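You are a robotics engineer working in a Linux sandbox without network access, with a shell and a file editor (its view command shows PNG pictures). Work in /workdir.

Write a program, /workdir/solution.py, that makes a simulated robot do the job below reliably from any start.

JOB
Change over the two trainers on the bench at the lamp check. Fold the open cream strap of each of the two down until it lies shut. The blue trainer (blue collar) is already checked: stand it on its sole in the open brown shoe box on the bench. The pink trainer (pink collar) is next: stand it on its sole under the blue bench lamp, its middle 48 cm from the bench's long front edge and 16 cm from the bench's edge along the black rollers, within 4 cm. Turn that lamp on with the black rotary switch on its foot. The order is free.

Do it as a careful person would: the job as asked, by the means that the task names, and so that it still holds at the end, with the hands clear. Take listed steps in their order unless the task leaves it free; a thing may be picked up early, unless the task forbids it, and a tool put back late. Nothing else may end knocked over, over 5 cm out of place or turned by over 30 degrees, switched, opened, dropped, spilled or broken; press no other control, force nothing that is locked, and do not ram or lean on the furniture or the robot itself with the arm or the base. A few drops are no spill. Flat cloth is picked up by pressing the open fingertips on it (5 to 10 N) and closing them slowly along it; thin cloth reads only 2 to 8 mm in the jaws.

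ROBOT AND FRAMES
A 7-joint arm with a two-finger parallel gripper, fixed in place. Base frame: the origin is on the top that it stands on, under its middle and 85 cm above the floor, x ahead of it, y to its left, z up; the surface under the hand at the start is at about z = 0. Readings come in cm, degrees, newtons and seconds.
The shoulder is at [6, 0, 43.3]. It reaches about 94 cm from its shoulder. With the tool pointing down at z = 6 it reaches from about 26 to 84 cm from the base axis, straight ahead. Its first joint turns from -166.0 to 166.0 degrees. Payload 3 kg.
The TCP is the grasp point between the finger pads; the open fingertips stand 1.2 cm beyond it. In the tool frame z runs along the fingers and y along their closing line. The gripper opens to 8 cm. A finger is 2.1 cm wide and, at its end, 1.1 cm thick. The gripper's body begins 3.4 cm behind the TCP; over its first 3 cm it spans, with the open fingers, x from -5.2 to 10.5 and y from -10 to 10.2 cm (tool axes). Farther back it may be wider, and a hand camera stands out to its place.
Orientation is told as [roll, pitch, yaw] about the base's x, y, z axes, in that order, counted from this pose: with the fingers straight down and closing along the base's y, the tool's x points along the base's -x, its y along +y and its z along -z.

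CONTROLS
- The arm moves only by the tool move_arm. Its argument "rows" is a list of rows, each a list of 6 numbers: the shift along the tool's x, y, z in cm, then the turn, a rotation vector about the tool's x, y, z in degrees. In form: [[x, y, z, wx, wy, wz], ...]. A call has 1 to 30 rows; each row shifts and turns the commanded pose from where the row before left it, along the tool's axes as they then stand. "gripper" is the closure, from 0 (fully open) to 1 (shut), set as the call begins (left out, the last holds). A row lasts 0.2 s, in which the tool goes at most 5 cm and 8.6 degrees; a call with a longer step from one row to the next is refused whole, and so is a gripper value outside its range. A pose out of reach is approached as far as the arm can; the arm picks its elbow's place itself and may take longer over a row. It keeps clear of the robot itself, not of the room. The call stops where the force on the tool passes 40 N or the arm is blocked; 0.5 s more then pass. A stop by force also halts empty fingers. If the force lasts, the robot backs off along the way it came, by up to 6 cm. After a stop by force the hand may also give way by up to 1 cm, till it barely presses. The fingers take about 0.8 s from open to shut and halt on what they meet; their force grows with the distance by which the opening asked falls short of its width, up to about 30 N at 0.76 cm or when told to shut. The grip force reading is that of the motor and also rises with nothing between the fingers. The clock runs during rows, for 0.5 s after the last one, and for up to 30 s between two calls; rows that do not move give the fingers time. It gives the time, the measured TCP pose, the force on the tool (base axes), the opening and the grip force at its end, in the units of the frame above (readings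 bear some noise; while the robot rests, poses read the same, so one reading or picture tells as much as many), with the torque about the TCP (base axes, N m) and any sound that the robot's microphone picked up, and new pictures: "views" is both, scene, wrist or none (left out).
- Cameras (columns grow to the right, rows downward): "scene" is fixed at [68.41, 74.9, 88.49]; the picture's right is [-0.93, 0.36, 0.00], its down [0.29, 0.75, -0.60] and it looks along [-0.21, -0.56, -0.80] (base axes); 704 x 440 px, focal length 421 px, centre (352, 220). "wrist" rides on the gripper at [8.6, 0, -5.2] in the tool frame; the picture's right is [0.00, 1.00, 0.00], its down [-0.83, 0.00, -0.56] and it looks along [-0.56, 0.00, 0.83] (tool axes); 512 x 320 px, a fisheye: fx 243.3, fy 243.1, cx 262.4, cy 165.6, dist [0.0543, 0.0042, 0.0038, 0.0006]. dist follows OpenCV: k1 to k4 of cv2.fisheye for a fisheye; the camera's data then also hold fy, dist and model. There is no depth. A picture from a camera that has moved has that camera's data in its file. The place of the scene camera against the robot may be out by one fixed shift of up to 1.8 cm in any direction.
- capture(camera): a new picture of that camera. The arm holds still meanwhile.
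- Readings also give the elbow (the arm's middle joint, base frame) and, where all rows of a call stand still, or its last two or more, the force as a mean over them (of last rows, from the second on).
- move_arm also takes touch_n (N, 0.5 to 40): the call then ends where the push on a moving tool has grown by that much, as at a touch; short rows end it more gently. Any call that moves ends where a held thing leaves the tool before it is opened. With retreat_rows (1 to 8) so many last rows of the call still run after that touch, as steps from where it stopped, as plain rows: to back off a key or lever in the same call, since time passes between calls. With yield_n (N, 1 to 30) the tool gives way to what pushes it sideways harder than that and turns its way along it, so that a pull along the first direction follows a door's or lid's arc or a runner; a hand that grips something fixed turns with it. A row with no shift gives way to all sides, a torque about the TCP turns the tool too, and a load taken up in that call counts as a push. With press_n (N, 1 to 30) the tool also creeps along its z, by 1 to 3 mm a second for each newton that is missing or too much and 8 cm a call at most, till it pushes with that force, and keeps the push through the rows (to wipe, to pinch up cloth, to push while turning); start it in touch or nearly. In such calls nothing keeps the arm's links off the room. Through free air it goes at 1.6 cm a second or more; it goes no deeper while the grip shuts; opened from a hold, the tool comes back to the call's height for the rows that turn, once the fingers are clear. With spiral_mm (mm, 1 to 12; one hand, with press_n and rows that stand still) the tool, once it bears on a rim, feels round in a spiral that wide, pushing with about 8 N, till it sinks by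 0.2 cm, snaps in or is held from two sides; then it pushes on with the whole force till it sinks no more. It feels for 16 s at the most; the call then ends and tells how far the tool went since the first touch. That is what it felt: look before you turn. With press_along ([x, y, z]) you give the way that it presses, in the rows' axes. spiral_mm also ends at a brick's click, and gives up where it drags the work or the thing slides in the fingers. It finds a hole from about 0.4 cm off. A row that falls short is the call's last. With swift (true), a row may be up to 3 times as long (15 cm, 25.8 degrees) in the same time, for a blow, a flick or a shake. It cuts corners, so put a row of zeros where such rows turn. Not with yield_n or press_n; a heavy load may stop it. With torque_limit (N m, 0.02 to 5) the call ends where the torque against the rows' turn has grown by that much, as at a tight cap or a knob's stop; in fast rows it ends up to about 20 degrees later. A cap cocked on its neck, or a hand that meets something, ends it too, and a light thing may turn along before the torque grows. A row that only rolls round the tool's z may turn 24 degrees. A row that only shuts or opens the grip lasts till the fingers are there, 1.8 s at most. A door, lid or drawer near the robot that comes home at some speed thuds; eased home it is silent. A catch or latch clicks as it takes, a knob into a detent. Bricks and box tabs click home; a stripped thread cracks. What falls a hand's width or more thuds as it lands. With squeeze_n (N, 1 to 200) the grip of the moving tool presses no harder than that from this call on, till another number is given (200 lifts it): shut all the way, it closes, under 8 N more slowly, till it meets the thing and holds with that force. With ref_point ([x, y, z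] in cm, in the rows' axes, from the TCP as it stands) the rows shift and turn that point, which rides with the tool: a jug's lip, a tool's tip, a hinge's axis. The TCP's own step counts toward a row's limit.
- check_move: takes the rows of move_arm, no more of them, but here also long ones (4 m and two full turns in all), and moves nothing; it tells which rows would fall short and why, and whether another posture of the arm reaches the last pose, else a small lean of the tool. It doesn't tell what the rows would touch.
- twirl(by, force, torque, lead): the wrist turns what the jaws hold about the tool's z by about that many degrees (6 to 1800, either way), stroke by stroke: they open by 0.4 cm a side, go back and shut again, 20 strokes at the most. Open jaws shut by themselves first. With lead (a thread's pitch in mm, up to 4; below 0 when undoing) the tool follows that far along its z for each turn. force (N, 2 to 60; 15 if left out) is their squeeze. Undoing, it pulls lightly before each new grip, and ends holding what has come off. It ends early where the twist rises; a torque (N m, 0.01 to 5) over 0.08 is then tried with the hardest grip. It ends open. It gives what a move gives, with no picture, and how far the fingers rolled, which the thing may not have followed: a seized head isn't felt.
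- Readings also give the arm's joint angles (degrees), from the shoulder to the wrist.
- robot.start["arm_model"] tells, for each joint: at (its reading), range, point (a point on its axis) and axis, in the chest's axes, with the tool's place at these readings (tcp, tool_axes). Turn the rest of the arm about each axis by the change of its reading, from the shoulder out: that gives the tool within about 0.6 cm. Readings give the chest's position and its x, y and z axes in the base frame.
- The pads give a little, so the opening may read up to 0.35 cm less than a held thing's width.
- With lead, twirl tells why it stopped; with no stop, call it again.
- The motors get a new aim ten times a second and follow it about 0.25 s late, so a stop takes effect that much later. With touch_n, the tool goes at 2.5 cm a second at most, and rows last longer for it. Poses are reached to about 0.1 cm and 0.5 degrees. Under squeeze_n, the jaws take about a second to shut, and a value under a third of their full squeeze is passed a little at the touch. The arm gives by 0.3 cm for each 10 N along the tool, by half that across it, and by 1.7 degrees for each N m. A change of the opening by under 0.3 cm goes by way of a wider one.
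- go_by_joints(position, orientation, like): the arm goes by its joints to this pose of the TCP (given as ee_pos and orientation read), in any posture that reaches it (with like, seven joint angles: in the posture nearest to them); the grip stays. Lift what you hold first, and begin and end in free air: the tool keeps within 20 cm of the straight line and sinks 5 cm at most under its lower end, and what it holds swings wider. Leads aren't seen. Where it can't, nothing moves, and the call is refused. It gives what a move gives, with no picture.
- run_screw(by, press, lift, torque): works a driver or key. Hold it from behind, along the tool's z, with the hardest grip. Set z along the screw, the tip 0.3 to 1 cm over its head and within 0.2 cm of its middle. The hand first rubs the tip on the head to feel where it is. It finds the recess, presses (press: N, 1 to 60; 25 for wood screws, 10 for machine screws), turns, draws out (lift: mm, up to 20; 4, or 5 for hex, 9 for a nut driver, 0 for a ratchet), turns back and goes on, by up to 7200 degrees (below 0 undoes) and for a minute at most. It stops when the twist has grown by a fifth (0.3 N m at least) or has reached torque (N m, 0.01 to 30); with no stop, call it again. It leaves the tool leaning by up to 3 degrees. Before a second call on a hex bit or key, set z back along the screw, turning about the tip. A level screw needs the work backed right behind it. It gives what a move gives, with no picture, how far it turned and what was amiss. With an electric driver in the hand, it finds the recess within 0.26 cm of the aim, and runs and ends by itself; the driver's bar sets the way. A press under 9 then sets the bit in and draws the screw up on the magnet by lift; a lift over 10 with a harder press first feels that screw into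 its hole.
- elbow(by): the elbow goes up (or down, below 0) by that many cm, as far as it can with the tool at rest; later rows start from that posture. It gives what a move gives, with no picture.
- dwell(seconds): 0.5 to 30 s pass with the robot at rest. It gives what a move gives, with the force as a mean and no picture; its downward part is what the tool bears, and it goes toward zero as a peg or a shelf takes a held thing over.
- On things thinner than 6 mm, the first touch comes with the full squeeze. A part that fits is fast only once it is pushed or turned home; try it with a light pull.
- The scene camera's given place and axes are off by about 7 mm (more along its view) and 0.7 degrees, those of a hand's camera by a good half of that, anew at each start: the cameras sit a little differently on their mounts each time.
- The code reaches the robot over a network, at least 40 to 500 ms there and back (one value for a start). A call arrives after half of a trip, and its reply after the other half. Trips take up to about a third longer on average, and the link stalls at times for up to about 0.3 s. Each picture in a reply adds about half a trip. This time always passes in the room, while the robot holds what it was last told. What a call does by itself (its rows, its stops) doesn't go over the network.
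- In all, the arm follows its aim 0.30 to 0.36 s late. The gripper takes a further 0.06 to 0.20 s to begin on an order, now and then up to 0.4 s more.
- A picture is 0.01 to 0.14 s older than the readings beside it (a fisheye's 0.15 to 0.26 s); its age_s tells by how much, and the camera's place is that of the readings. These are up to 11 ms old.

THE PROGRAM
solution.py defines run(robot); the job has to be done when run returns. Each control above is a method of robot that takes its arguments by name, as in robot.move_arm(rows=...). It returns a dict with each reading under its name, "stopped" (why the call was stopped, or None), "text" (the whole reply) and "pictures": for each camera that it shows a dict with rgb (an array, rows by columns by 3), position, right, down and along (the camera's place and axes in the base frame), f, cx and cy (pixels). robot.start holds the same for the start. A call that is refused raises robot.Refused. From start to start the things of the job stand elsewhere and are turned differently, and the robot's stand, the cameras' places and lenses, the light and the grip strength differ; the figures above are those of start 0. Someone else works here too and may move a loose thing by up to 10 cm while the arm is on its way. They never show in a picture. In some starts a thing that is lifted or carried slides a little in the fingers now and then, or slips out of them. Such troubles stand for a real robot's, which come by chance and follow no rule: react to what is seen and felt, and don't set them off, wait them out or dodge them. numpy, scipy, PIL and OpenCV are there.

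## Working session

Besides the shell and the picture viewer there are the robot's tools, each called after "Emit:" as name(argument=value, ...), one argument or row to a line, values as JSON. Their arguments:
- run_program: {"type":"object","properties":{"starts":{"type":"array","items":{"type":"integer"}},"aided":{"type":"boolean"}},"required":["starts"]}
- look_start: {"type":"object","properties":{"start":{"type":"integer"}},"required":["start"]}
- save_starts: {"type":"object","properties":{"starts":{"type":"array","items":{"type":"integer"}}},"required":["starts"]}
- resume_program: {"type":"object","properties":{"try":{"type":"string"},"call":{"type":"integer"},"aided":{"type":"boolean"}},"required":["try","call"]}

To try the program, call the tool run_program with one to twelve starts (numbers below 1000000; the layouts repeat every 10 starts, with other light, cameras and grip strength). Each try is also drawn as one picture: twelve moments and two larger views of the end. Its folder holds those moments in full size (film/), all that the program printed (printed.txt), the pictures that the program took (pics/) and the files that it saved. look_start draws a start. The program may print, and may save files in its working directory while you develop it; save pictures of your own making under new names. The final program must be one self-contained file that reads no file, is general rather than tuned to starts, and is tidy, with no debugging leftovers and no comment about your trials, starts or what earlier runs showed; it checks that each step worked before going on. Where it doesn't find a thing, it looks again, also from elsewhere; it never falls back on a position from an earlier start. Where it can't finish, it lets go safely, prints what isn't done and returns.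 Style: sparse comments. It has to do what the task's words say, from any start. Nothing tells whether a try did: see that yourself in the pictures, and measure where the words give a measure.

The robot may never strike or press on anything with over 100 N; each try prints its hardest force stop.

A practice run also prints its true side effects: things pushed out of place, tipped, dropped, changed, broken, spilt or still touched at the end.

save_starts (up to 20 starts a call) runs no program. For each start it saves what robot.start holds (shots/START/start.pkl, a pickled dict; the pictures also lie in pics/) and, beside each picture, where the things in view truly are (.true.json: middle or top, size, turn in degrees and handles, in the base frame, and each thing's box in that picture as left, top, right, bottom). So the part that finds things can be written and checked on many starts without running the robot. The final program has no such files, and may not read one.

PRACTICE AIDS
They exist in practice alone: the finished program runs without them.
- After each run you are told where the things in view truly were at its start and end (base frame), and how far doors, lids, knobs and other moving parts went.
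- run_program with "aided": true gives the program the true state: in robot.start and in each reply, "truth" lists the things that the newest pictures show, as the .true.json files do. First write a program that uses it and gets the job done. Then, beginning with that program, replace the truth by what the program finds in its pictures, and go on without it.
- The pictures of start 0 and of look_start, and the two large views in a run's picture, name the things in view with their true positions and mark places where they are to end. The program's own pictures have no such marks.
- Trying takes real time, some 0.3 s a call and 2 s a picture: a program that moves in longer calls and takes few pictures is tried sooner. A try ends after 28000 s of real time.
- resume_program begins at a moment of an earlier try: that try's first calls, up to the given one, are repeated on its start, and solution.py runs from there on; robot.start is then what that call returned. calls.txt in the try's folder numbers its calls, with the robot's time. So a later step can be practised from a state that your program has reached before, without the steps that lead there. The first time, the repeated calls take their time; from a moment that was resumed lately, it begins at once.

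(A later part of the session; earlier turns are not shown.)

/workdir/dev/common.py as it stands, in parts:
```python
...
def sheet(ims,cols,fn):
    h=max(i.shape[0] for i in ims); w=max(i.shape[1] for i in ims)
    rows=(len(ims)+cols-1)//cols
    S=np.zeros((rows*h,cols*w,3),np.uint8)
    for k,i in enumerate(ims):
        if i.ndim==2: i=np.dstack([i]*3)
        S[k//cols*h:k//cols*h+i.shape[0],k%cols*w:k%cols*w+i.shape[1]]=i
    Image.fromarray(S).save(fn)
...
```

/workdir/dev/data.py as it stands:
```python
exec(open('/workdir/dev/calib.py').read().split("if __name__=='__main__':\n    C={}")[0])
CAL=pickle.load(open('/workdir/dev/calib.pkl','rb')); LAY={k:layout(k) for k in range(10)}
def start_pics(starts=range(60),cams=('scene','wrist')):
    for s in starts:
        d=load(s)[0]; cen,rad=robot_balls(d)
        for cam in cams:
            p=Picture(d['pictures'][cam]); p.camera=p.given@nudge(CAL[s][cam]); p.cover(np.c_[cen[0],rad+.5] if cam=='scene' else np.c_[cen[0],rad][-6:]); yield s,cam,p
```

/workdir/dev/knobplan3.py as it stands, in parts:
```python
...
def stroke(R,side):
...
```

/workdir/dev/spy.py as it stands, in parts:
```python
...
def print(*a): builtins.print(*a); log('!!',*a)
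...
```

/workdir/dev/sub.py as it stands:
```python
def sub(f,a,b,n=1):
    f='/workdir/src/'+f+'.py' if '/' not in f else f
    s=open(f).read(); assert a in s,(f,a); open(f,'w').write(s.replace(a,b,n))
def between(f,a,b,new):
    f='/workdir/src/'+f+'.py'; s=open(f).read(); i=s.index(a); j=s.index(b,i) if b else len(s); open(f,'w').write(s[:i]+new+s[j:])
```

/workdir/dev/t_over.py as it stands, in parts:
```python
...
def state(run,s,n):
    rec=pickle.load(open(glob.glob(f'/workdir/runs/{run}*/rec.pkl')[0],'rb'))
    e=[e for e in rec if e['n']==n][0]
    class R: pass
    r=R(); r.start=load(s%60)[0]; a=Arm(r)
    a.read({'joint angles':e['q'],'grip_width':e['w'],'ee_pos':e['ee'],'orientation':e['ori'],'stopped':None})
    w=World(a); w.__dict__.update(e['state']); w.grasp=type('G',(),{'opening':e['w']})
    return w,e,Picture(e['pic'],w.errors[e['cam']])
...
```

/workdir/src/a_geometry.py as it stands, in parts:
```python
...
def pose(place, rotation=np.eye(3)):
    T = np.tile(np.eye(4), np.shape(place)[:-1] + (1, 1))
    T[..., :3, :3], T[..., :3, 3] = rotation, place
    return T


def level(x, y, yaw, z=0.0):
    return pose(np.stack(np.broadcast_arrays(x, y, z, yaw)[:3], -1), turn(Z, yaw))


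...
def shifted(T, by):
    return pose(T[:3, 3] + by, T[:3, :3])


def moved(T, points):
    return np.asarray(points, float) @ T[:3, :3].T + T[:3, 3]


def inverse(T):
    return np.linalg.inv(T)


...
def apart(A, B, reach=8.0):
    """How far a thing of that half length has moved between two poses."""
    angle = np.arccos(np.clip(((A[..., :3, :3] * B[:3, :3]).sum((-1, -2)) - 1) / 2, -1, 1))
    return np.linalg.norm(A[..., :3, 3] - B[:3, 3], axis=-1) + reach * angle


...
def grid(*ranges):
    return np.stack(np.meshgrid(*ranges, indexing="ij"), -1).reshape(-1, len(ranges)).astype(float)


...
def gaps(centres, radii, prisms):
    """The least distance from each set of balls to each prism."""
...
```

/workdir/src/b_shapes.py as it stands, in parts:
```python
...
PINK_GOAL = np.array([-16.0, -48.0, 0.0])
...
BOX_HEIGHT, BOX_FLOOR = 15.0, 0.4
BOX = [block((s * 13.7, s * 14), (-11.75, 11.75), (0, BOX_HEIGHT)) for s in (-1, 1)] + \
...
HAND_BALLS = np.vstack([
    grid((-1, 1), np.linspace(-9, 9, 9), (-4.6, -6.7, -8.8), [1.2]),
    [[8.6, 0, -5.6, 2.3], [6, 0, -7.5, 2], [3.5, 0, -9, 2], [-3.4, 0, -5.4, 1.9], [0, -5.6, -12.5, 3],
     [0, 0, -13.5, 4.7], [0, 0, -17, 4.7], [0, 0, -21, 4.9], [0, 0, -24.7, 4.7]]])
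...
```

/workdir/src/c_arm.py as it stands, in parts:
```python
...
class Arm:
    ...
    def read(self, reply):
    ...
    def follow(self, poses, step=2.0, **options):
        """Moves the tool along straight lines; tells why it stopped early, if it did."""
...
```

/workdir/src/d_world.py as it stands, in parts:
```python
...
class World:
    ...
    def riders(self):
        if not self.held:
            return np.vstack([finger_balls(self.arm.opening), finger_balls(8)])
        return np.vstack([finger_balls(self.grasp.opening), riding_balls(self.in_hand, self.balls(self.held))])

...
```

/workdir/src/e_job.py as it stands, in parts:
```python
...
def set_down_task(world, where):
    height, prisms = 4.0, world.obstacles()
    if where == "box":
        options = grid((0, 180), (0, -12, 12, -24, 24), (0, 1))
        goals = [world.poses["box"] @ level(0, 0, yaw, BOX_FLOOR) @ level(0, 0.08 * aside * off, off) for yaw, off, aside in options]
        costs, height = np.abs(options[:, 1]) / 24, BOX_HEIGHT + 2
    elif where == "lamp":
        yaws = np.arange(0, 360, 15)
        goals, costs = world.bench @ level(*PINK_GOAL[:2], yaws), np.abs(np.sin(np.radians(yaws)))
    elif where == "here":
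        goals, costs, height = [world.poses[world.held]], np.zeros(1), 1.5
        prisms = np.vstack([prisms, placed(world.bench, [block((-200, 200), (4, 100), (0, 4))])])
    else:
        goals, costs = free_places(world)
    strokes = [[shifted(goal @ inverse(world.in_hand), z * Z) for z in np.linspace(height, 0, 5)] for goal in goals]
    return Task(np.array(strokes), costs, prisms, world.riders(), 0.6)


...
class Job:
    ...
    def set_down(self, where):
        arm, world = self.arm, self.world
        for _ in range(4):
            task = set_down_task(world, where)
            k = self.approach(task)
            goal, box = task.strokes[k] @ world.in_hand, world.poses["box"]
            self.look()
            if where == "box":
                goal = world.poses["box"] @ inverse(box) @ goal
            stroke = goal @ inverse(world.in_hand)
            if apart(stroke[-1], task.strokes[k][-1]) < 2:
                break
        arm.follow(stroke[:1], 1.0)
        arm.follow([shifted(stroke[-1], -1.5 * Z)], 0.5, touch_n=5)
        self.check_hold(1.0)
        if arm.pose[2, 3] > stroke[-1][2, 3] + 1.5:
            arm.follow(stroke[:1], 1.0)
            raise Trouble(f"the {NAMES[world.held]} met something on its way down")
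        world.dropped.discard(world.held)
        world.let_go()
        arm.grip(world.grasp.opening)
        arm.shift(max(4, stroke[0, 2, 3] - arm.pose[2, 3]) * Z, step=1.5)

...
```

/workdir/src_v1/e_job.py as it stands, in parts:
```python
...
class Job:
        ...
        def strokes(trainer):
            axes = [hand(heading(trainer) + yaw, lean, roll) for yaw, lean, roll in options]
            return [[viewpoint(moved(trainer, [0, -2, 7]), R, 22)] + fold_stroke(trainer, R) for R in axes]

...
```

```bash
cd /workdir; cat > dev/t_hit3.py <<'E'
exec(open('/workdir/dev/t_over.py').read().split("if __name__=='__main__':\n    ims")[0])
ims=[]
for n0,n,tcp in((68,74,[9.8,-11.1,11.5]),(111,117,[9.5,-11.7,11.1])):
    w0,e0,p0=state('025_start27',27,n0); w,e,p=state('025_start27',27,n)
    print([t for t in e0['truth'] if 'box' in t['name']],[t for t in e['truth'] if 'box' in t['name']], [t for t in e['truth'] if 'trainer' in t['name']])
    T=w.arm.pose.copy(); T[:3,3]=moved(w.bench,tcp); box=w.poses['box']; H=inverse(box)@T; print(H.round(2))
    b=np.vstack([HAND_BALLS,w.riders()]); c=moved(H,b[:,:3])
    for k in range(len(b)):
        g=gaps(c[None,k:k+1],b[k:k+1,3],BOX)[0]
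        if g.min()<1.5: print('  ball',b[k],c[k],'gap %.1f'%g.min(),'wall',g.argmin())
    ims+=[cv2.resize(state('025_start27',27,k)[1]['pic']['rgb'],(880,550)) for k in(n0-1,n0)]
sheet(ims,2,'/workdir/viz/a.png')
E
python dev/t_hit3.py
```

```text
[{'name': 'shoe box', 'centre': [31.7, 74.0, 7.5], 'size': [28.0, 23.5, 15.0], 'yaw': -121.0, 'tilt': 0, 'foot_top_z': [0.0, 15.0]}] [{'name': 'shoe box', 'centre': [31.7, 73.2, 7.5], 'size': [28.0, 23.5, 15.0], 'yaw': -123.0, 'tilt': 0, 'foot_top_z': [0.0, 15.0]}] [{'name': 'left trainer', 'centre': [32.6, 73.2, 22.9], 'size': [23.6, 9.8, 13.3], 'yaw': 46.0, 'tilt': 9, 'foot_top_z': [14.4, 31.5]}, {'name': 'left trainer', 'centre': [11.8, 44.4, 6.6], 'size': [23.6, 9.8, 13.3], 'yaw': 28.0, 'tilt': 0, 'foot_top_z': [0.0, 13.3]}]
[[ 0.96 -0.21  0.17 -7.44]
 [-0.22 -0.98  0.01  0.85]
 [ 0.16 -0.05 -0.99 11.5 ]
 [ 0.    0.    0.    1.  ]]
  ball [-1.  -9.  -4.6  1.2] [-7.27  9.8  16.29] gap 0.9 wall 3
  ball [-1.   9.  -4.6  1.2] [-11.06  -7.77  15.46] gap 1.5 wall 0
  ball [ 1.  -9.  -4.6  1.2] [-5.35  9.37 16.61] gap 1.4 wall 3
  ball [-3.4  0.  -5.4  1.9] [-11.61   1.52  16.28] gap 0.5 wall 0
[{'name': 'shoe box', 'centre': [31.7, 73.2, 7.5], 'size': [28.0, 23.5, 15.0], 'yaw': -123.0, 'tilt': 0, 'foot_top_z': [0.0, 15.0]}] [{'name': 'shoe box', 'centre': [31.5, 72.3, 7.5], 'size': [28.0, 23.5, 15.0], 'yaw': -124.0, 'tilt': 0, 'foot_top_z': [0.0, 15.0]}] [{'name': 'left trainer', 'centre': [32.8, 72.5, 23.6], 'size': [23.6, 9.8, 13.3], 'yaw': 45.0, 'tilt': 3, 'foot_top_z': [16.2, 31.0]}, {'name': 'left trainer', 'centre': [11.8, 44.4, 6.6], 'size': [23.6, 9.8, 13.3], 'yaw': 28.0, 'tilt': 0, 'foot_top_z': [0.0, 13.3]}]
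[[ 0.96 -0.21  0.19 -7.26]
 [-0.21 -0.98 -0.02  0.59]
 [ 0.19 -0.02 -0.98 11.1 ]
 [ 0.    0.    0.    1.  ]]
  ball [-1.  -9.  -4.6  1.2] [-7.16  9.68 15.62] gap 0.7 wall 3
  ball [-1.   9.  -4.6  1.2] [-11.01  -7.89  15.22] gap 1.5 wall 0
  ball [ 1.  -9.  -4.6  1.2] [-5.24  9.26 16.  ] gap 1.2 wall 3
  ball [-3.4  0.  -5.4  1.9] [-11.54   1.42  15.75] gap 0.4 wall 0
```

View /workdir/viz/a.png

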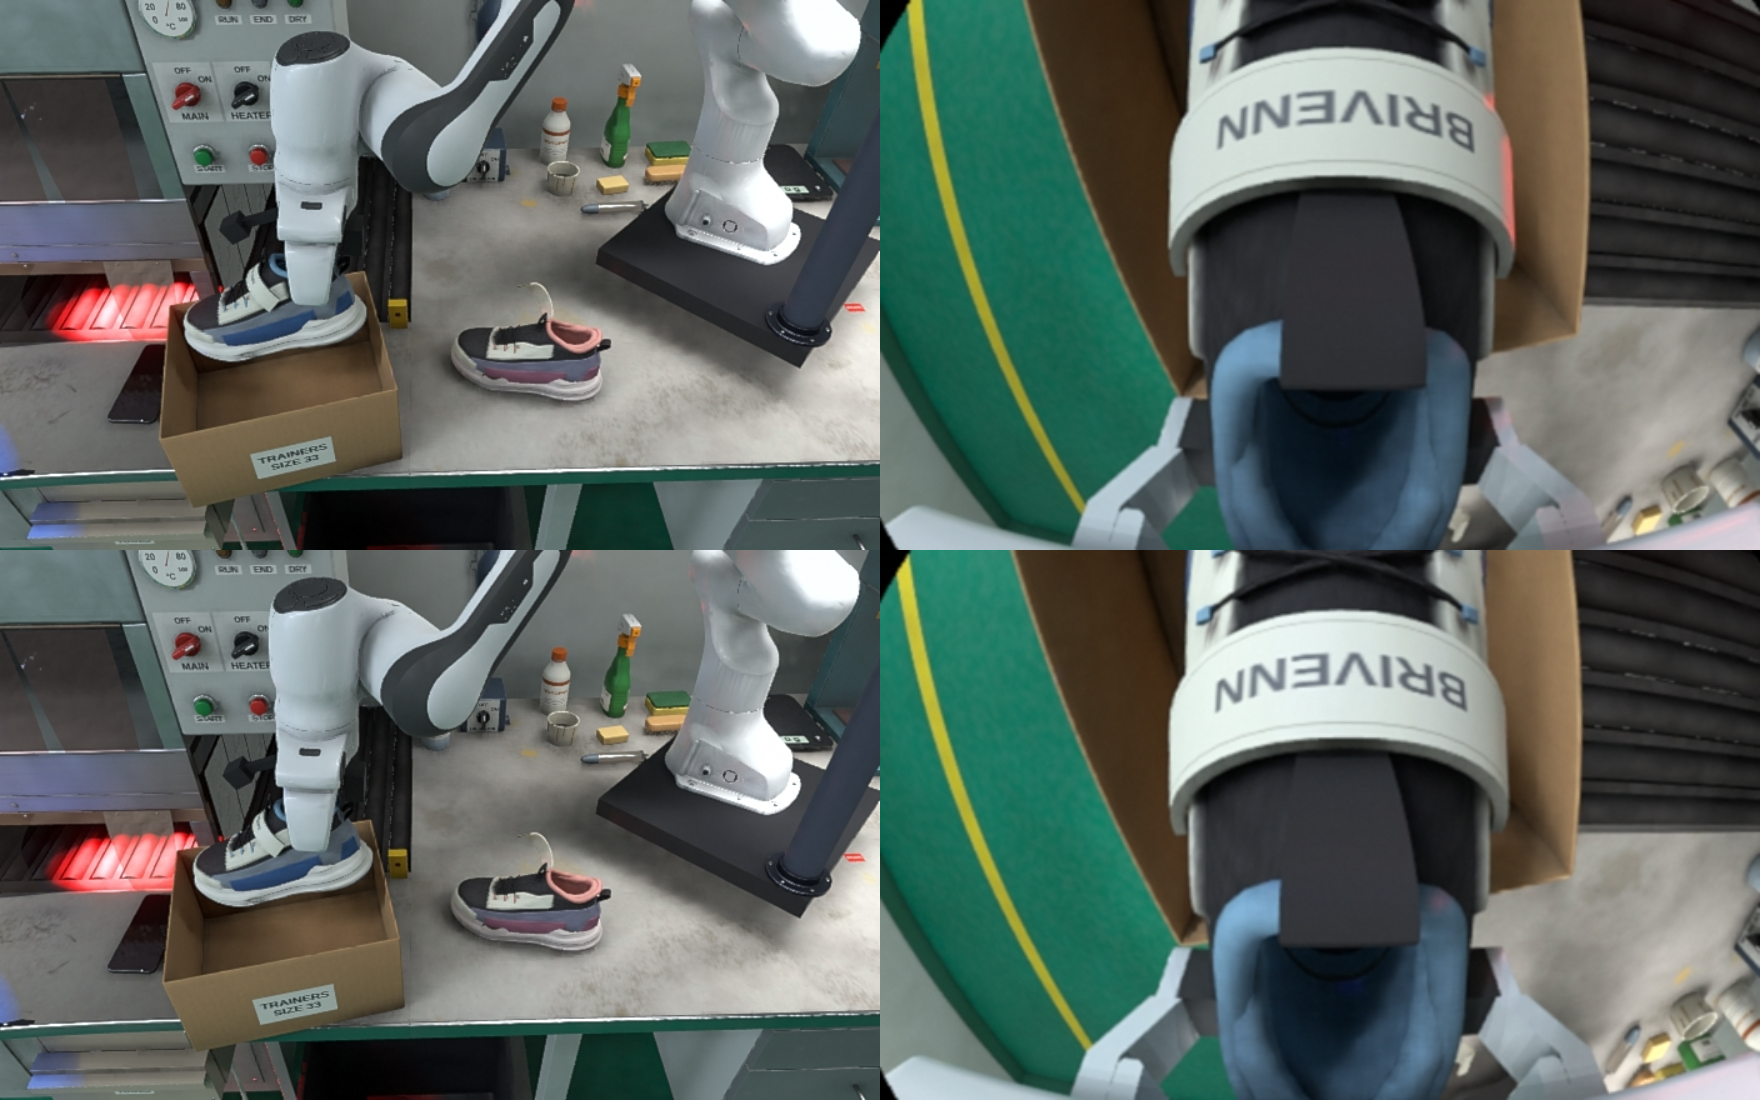

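```bash
cd /workdir; for s in 30 43 25 26 27 28; do echo == $s; dev/lg 025_start$s 400 | awk '/grasp \(/{print} /HELD/{match($0,/(blue|pink) HELD[^|]*/); print "    " substr($0,RSTART,RLENGTH), w} /^   [0-9]/{match($0,/ w[0-9.]+/); w=substr($0,RSTART,RLENGTH)}'; done; dev/lg 025_start27 230 | sed -n '151,175p' | grep -v "^  look"
```

```text
== 30
  grasp (array([-6.8,  0. ,  8.7]), array([ 0.,  0., -1.]), (4.8, 6.6)) cpu3
    blue HELD [-10.1 -43.7   1.4] -171 t0 E0.2/-0/t0   w5.59
    blue HELD [18.7 -8.3 16.9] -3 t4 E0.2/1/t5   w5.54
  grasp (array([-6. ,  0. ,  9.1]), array([ 0.2, -0. , -1. ]), (4.8, 6.6)) cpu7
    pink HELD [-11.3 -14.    1.2] -141 t5 E0.4/0/t8   w5.69
    pink HELD [-16.1 -48.    3.9] -135 t1 E0.5/-0/t3   w5.69
== 43
  grasp (array([-6. ,  0. ,  9.1]), array([ 0.2, -0. , -1. ]), (4.8, 6.6)) cpu7
    blue HELD [-14.9 -46.3   1.2] -17 t4 E0.1/-1/t6   w5.7
    blue HELD [ -9.9 -34.3   4. ] -120 t2 E0.4/0/t3   w5.7
  grasp (array([-6. ,  0. ,  9.1]), array([ 0.2, -0. , -1. ]), (4.8, 6.6)) cpu4
    blue HELD [ -9.4 -33.5   1.4] -121 t3 E0.4/-0/t6   w5.69
    blue HELD [ 16.9 -12.7  17.2] -56 t2 E0.4/-0/t5   w5.69
  grasp (array([-6. ,  0. ,  9.1]), array([ 0.2, -0. , -1. ]), (4.8, 6.6)) cpu8
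    pink HELD [-17.  -12.2   1.5] 179 t3 E0.5/0/t7   w5.74
    pink HELD [-16. -48.   4.] -135 t1 E0.5/0/t3   w5.74
== 25
  grasp (array([-6. ,  0. ,  9.1]), array([ 0.2, -0. , -1. ]), (4.8, 6.6)) cpu3
    blue HELD [-16.3 -39.    1.7] -135 t1 E0.2/1/t0   w5.65
    blue HELD [18.7 -9.6 17.1] 8 t2 E0.3/1/t4   w5.65
  grasp (array([-6. ,  0. ,  9.1]), array([ 0.2, -0. , -1. ]), (4.8, 6.6)) cpu6
    pink HELD [-13.8 -12.9   1.4] -102 t1 E0.3/0/t3   w5.67
    pink HELD [-15.7 -47.6   3.7] -120 t3 E0.5/1/t7   w5.67
== 26
  grasp (array([-6.8,  0. ,  8.7]), array([ 0.,  0., -1.]), (4.8, 6.6)) cpu3
    blue HELD [-16.6 -42.2   1.3] -134 t1 E0.1/-0/t0   w5.58
    blue HELD [ 15.8 -14.9  17.2] -100 t2 E0.1/-1/t1   w5.58
  grasp (array([-6. ,  0. ,  9.1]), array([ 0.2, -0. , -1. ]), (4.8, 6.6)) cpu8
    pink HELD [-17.1 -13.9   1.6] -41 t0 E0.1/-1/t0   w5.61
    pink HELD [-15.9 -48.1   3.9] -121 t1 E0.1/-2/t0   w5.61
== 27
  grasp (array([-1.9,  0. , 13.1]), array([ 0.2,  0.5, -0.8]), (0.6, 2.6)) cpu4
    blue HELD [-12.5 -44.1   1.7] 149 t0 E0.2/1/t1   w1.6
    blue HELD [-14.  -33.9   4. ] 151 t1 E0.2/1/t1   w1.6
  grasp (array([-6.8,  0. ,  8.7]), array([ 0.,  0., -1.]), (4.8, 6.6)) cpu2
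    blue HELD [-13.4 -34.1   0.9] 150 t7 E0.2/0/t7   w5.5
    blue HELD [ 17.3 -11.3  17. ] 2 t3 E0.6/1/t8   w5.49
    blue HELD [ 17.2 -11.1  16.8] 2 t3 E0.6/1/t9   w5.45
    blue HELD [ -9.7 -38.    4.1] -120 t2 E0.5/2/t5   w5.45
  grasp (array([-6.8,  0. ,  8.7]), array([ 0.,  0., -1.]), (4.8, 6.6)) cpu3
    blue HELD [ -9.6 -37.4   0.9] -121 t5 E0.3/-0/t7   w5.56
    blue HELD [ 16.2 -11.9  16.9] -0 t6 E0.5/-0/t9   w5.56
    blue HELD [ 17.3 -12.   17.7] -0 t2 E0.7/0/t3   w5.56
    blue HELD [ 17.3 -12.1   1.5] 0 t1 E0.6/1/t5   w5.56
  grasp (array([-6. ,  0. ,  9.1]), array([ 0.2, -0. , -1. ]), (4.8, 6.6)) cpu9
    pink HELD [-18.3 -15.9   1. ] -18 t5 E0.4/-0/t8   w5.68
    pink HELD [-15.8 -47.9   4.1] -120 t0 E0.4/0/t3   w5.68
== 28
  grasp (array([-6.8,  0. ,  8.7]), array([ 0.,  0., -1.]), (4.8, 6.6)) cpu3
    blue HELD [-12.2 -35.2   1.6] -170 t1 E0.4/0/t0   w5.64
    blue HELD [ 12.  -13.   17.2] -1 t2 E0.4/-1/t1   w5.64
  grasp (array([-1.9,  0. , 13. ]), array([ 0.3,  0.3, -0.9]), (0.6, 2.6)) cpu5
    pink HELD [-8.5 -8.9  1.6] -77 t2 E0.3/0/t3   w1.6
    pink HELD [-15.3 -46.6   4. ] -146 t2 E0.4/0/t3   w1.6
    pink HELD [-15.9 -46.9   3.8] -147 t1 E0.5/-0/t2   w1.6
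    pink HELD [-16.  -48.    3.9] -150 t0 E0.4/0/t1   w1.6
   147 235.4 move n4 [-21.9 -27.6  16.7] F[0.4, 1.0, 0.5] w0.02  
   148 238.6 move n12 [-21.7 -27.6  10.8] F[0.3, 0.6, -0.6] w0.02  
   149 245.4 move n30 [-15.7 -16.9  12.2] F[-1.1, 0.3, -1.0] w0.02  
   150 247.4 move n6 [-16.1 -14.9  11.2] F[3.5, 1.0, 2.3] w0.02 click 
   151 249.2 move n5 [-16.7 -20.5  21.6] F[0.7, -0.2, 0.2] w0.02  
SWITCH_ON
   154 251.9 move n1 [-16.6 -20.5  21.6] F[-0.3, 0.1, 0.0] w7.98  
   155 256.9 go_b n0 [ -8.2 -23.9  16.9] F[0.4, 0.5, 0.1] w7.98  
   156 258.8 go_b n0 [ -9.2 -30.2  11.4] F[0.2, 0.8, -0.1] w7.98  
   157 260.7 go_b n0 [-10.6 -37.8   7.4] F[0.1, -0.7, 0.0] w7.98  
   158 262.6 go_b n0 [-12.2 -46.2   5.6] F[-0.3, -0.6, 0.1] w7.98  
   159 264.6 go_b n0 [-14.  -54.7   6.3] F[0.1, 0.7, -0.1] w7.98  
   160 266.4 go_b n0 [-15.8 -62.3   9.1] F[0.3, -0.6, -0.5] w7.98  
   163 271.9 move n19 [-16.1 -66.    3.9] F[0.3, -0.4, -0.6] w7.98  
   164 273.3 move n3 [-16.2 -66.1   4.1] F[0.5, -1.0, -0.1] w7.98  
   165 275.1 move n5 [-16.8 -66.2   4.1] F[0.1, 0.0, 0.8] w7.98  
   166 276.5 move n3 [-17.1 -66.    4.1] F[1.9, 1.2, -0.7] w7.98  
   167 278.0 move n4 [-17.5 -66.2   4.1] F[0.5, 1.5, 1.4] w7.98  
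   168 279.6 move n4 [-17.9 -66.1   4. ] F[0.3, 0.6, -0.5] w7.98 click 
   169 281.6 move n6 [-17.8 -66.1   6.6] F[-0.6, -0.7, 0.1] w7.98  
   170 283.0 move n3 [-15.9 -62.2   9.3] F[0.0, 0.1, -0.5] w7.98  
CHECK_LAMP
   171 286.5 go_b n0 [-16.6 -51.3   4.3] F[-0.4, 0.5, 0.1] w7.98  
```

```bash
cd /workdir; export OMP_NUM_THREADS=1; python - <<'E'
exec(open('dev/sub.py').read())
between('e_job','        options = grid((0, 180), (0, -12','    elif where == "here"','''        options = grid((0, 180), (0, -12, 12, -24, 24), (0, 0.08), (0, 0.8))
        goals = [world.poses["box"] @ level(0, 0, yaw, BOX_FLOOR) @ level(ahead, aside * off, off)
                 for yaw, off, aside, ahead in options if off or not aside]
        costs, height = np.array([abs(off) / 24 for _, off, aside, _ in options if off or not aside]), BOX_HEIGHT + 2
    elif where == "lamp":
        yaws, forward = grid(range(0, 360, 15), (0, 1.5)).T
        goals, costs = world.bench @ level(PINK_GOAL[0], PINK_GOAL[1] + forward, yaws), np.abs(np.sin(np.radians(yaws))) + forward
''')
between('e_job','        options = grid((0, 180), (0, -12','    elif where == "lamp"','''        yaws, askew, aside, ahead = grid((0, 180), (0, -12, 12, -24, 24), (0, 0.08), (0, 0.8)).T
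        goals = world.poses["box"] @ level(0, 0, yaws, BOX_FLOOR) @ level(ahead, aside * askew, askew)
        costs, height = np.abs(askew) / 24, BOX_HEIGHT + 2
''')
sub('e_job','if apart(stroke[-1], task.strokes[k][-1]) < 2:','if apart(stroke[-1], task.strokes[k][-1]) < 1:')
sub('e_job','arm.follow([shifted(stroke[-1], -1.5 * Z)], 0.5, touch_n=5)','arm.follow([shifted(stroke[-1], -1.5 * Z)], max(0.5, apart(stroke[0], stroke[-1]) / 26), touch_n=5)')
sub('e_job','world.riders(), 0.6)\n','world.riders(), 0.7)\n')
E
dev/build dev/spy.py; (python dev/mock.py l 0 1 2 3 4 > /tmp/a.txt &  python dev/mock.py l 5 6 7 8 9 > /tmp/b.txt; wait); cat /tmp/a.txt /tmp/b.txt | cut -c1-700
```

```text
0 OK 31s/46 surv 1s/2 fold 3s/2 reac 3s/4 G6/2,-0,1 pick 0s/0 set_>box(19,-8,-3) 1s/5 fold 4s/3 swit 4s/11 reac 8s/2 G6/2,-0,1 pick 0s/0 set_>lamp(-16,-48,-135) 1s/2
1 OK 38s/60 surv 2s/2 fold 3s/2 reac 0s/0 reac 6s/3 G2/2,5,-0 pick 0s/0 set_>aside(-14,-38,-150) 1s/2 NOROUTE reac 3s/4 G6/3,-0,1 pick 0s/0 set_>box(15,-15,-23) 1s/5 fold 3s/3 swit 3s/17 reac 9s/2 G2/2,5,-0 pick 0s/0 set_>lamp(-16,-48,-165) 1s/2
2 OK 29s/67 surv 1s/4 fold 2s/8 NOROUTE NOROUTE NOROUTE reac 4s/7 G6/2,-0,1 pick 0s/0 set_>box(18,-16,-28) 1s/11 fold 3s/5 swit 3s/9 reac 9s/3 G6/2,-0,1 pick 0s/0 set_>lamp(-16,-48,-135) 1s/4
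3 OK 45s/61 surv 3s/3 NOROUTE reac 8s/6 G6/2,-0,1 pick 0s/0 set_>aside(-10,-34,-90) 1s/7 fold 10s/14 fold 3s/3 reac 3s/3 G6/2,-0,1 pick 0s/0 set_>box(17,-13,-56) 1s/3 fold 4s/2 swit 3s/16 reac 8s/2 G6/2,-0,1 pick 0s/0 set_>lamp(-16,-48,-135) 1s/3
4 OK 34s/58 surv 0s/1 NOROUTE fold 5s/4 reac 2s/4 G6/2,-0,1 pick 0s/0 set_>box(17,-14,-18) 1s/9 fold 3s/5 swit 3s/12 reac 12s/5 G6/3,-0,1 pick 0s/0 set_>lamp(-16,-48,-165) 1s/4
5 OK 30s/41 surv 0s/1 fold 1s/2 reac 3s/3 G6/2,-0,1 pick 0s/0 set_>box(19,-9,8) 1s/6 fold 3s/2 swit 5s/11 reac 8s/2 G6/2,-0,1 pick 0s/0 set_>lamp(-16,-48,-135) 1s/2
6 OK 32s/37 surv 0s/1 fold 3s/2 reac 3s/3 G6/0,0,1 pick 0s/0 set_>box(15,-16,-112) 1s/4 fold 3s/3 NOROUTE swit 7s/9 reac 8s/2 G6/2,-0,1 pick 0s/0 set_>lamp(-16,-48,-105) 1s/1
7 OK 35s/50 surv 0s/1 fold 3s/3 reac 0s/0 reac 4s/2 G2/2,5,-0 pick 0s/0 set_>aside(-14,-34,150) 0s/1 reac 3s/4 G6/2,-0,1 pick 0s/0 set_>box(18,-10,14) 1s/6 fold 3s/4 swit 4s/8 reac 9s/3 G6/2,-0,1 pick 0s/0 set_>lamp(-16,-48,-120) 1s/3
8 OK 29s/38 surv 2s/2 fold 1s/2 reac 3s/3 G6/0,0,1 pick 0s/0 set_>box(12,-13,-0) 1s/5 fold 1s/1 swit 4s/6 reac 8s/3 G2/2,3,0 pick 0s/0 set_>lamp(-16,-48,-150) 1s/2
9 OK 45s/63 surv 2s/3 fold 2s/3 reac 0s/0 reac 5s/3 G2/-3,0,-1 pick 0s/0 set_>aside(-14,-30,120) 1s/1 reac 2s/6 G6/-2,0,1 pick 0s/0 NOROUTE set_>box(16,-15,-137) 2s/8 fold 4s/2 swit 5s/9 reac 8s/4 G6/2,-0,1 pick 0s/0 set_>lamp(-16,-48,-120) 1s/4
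```

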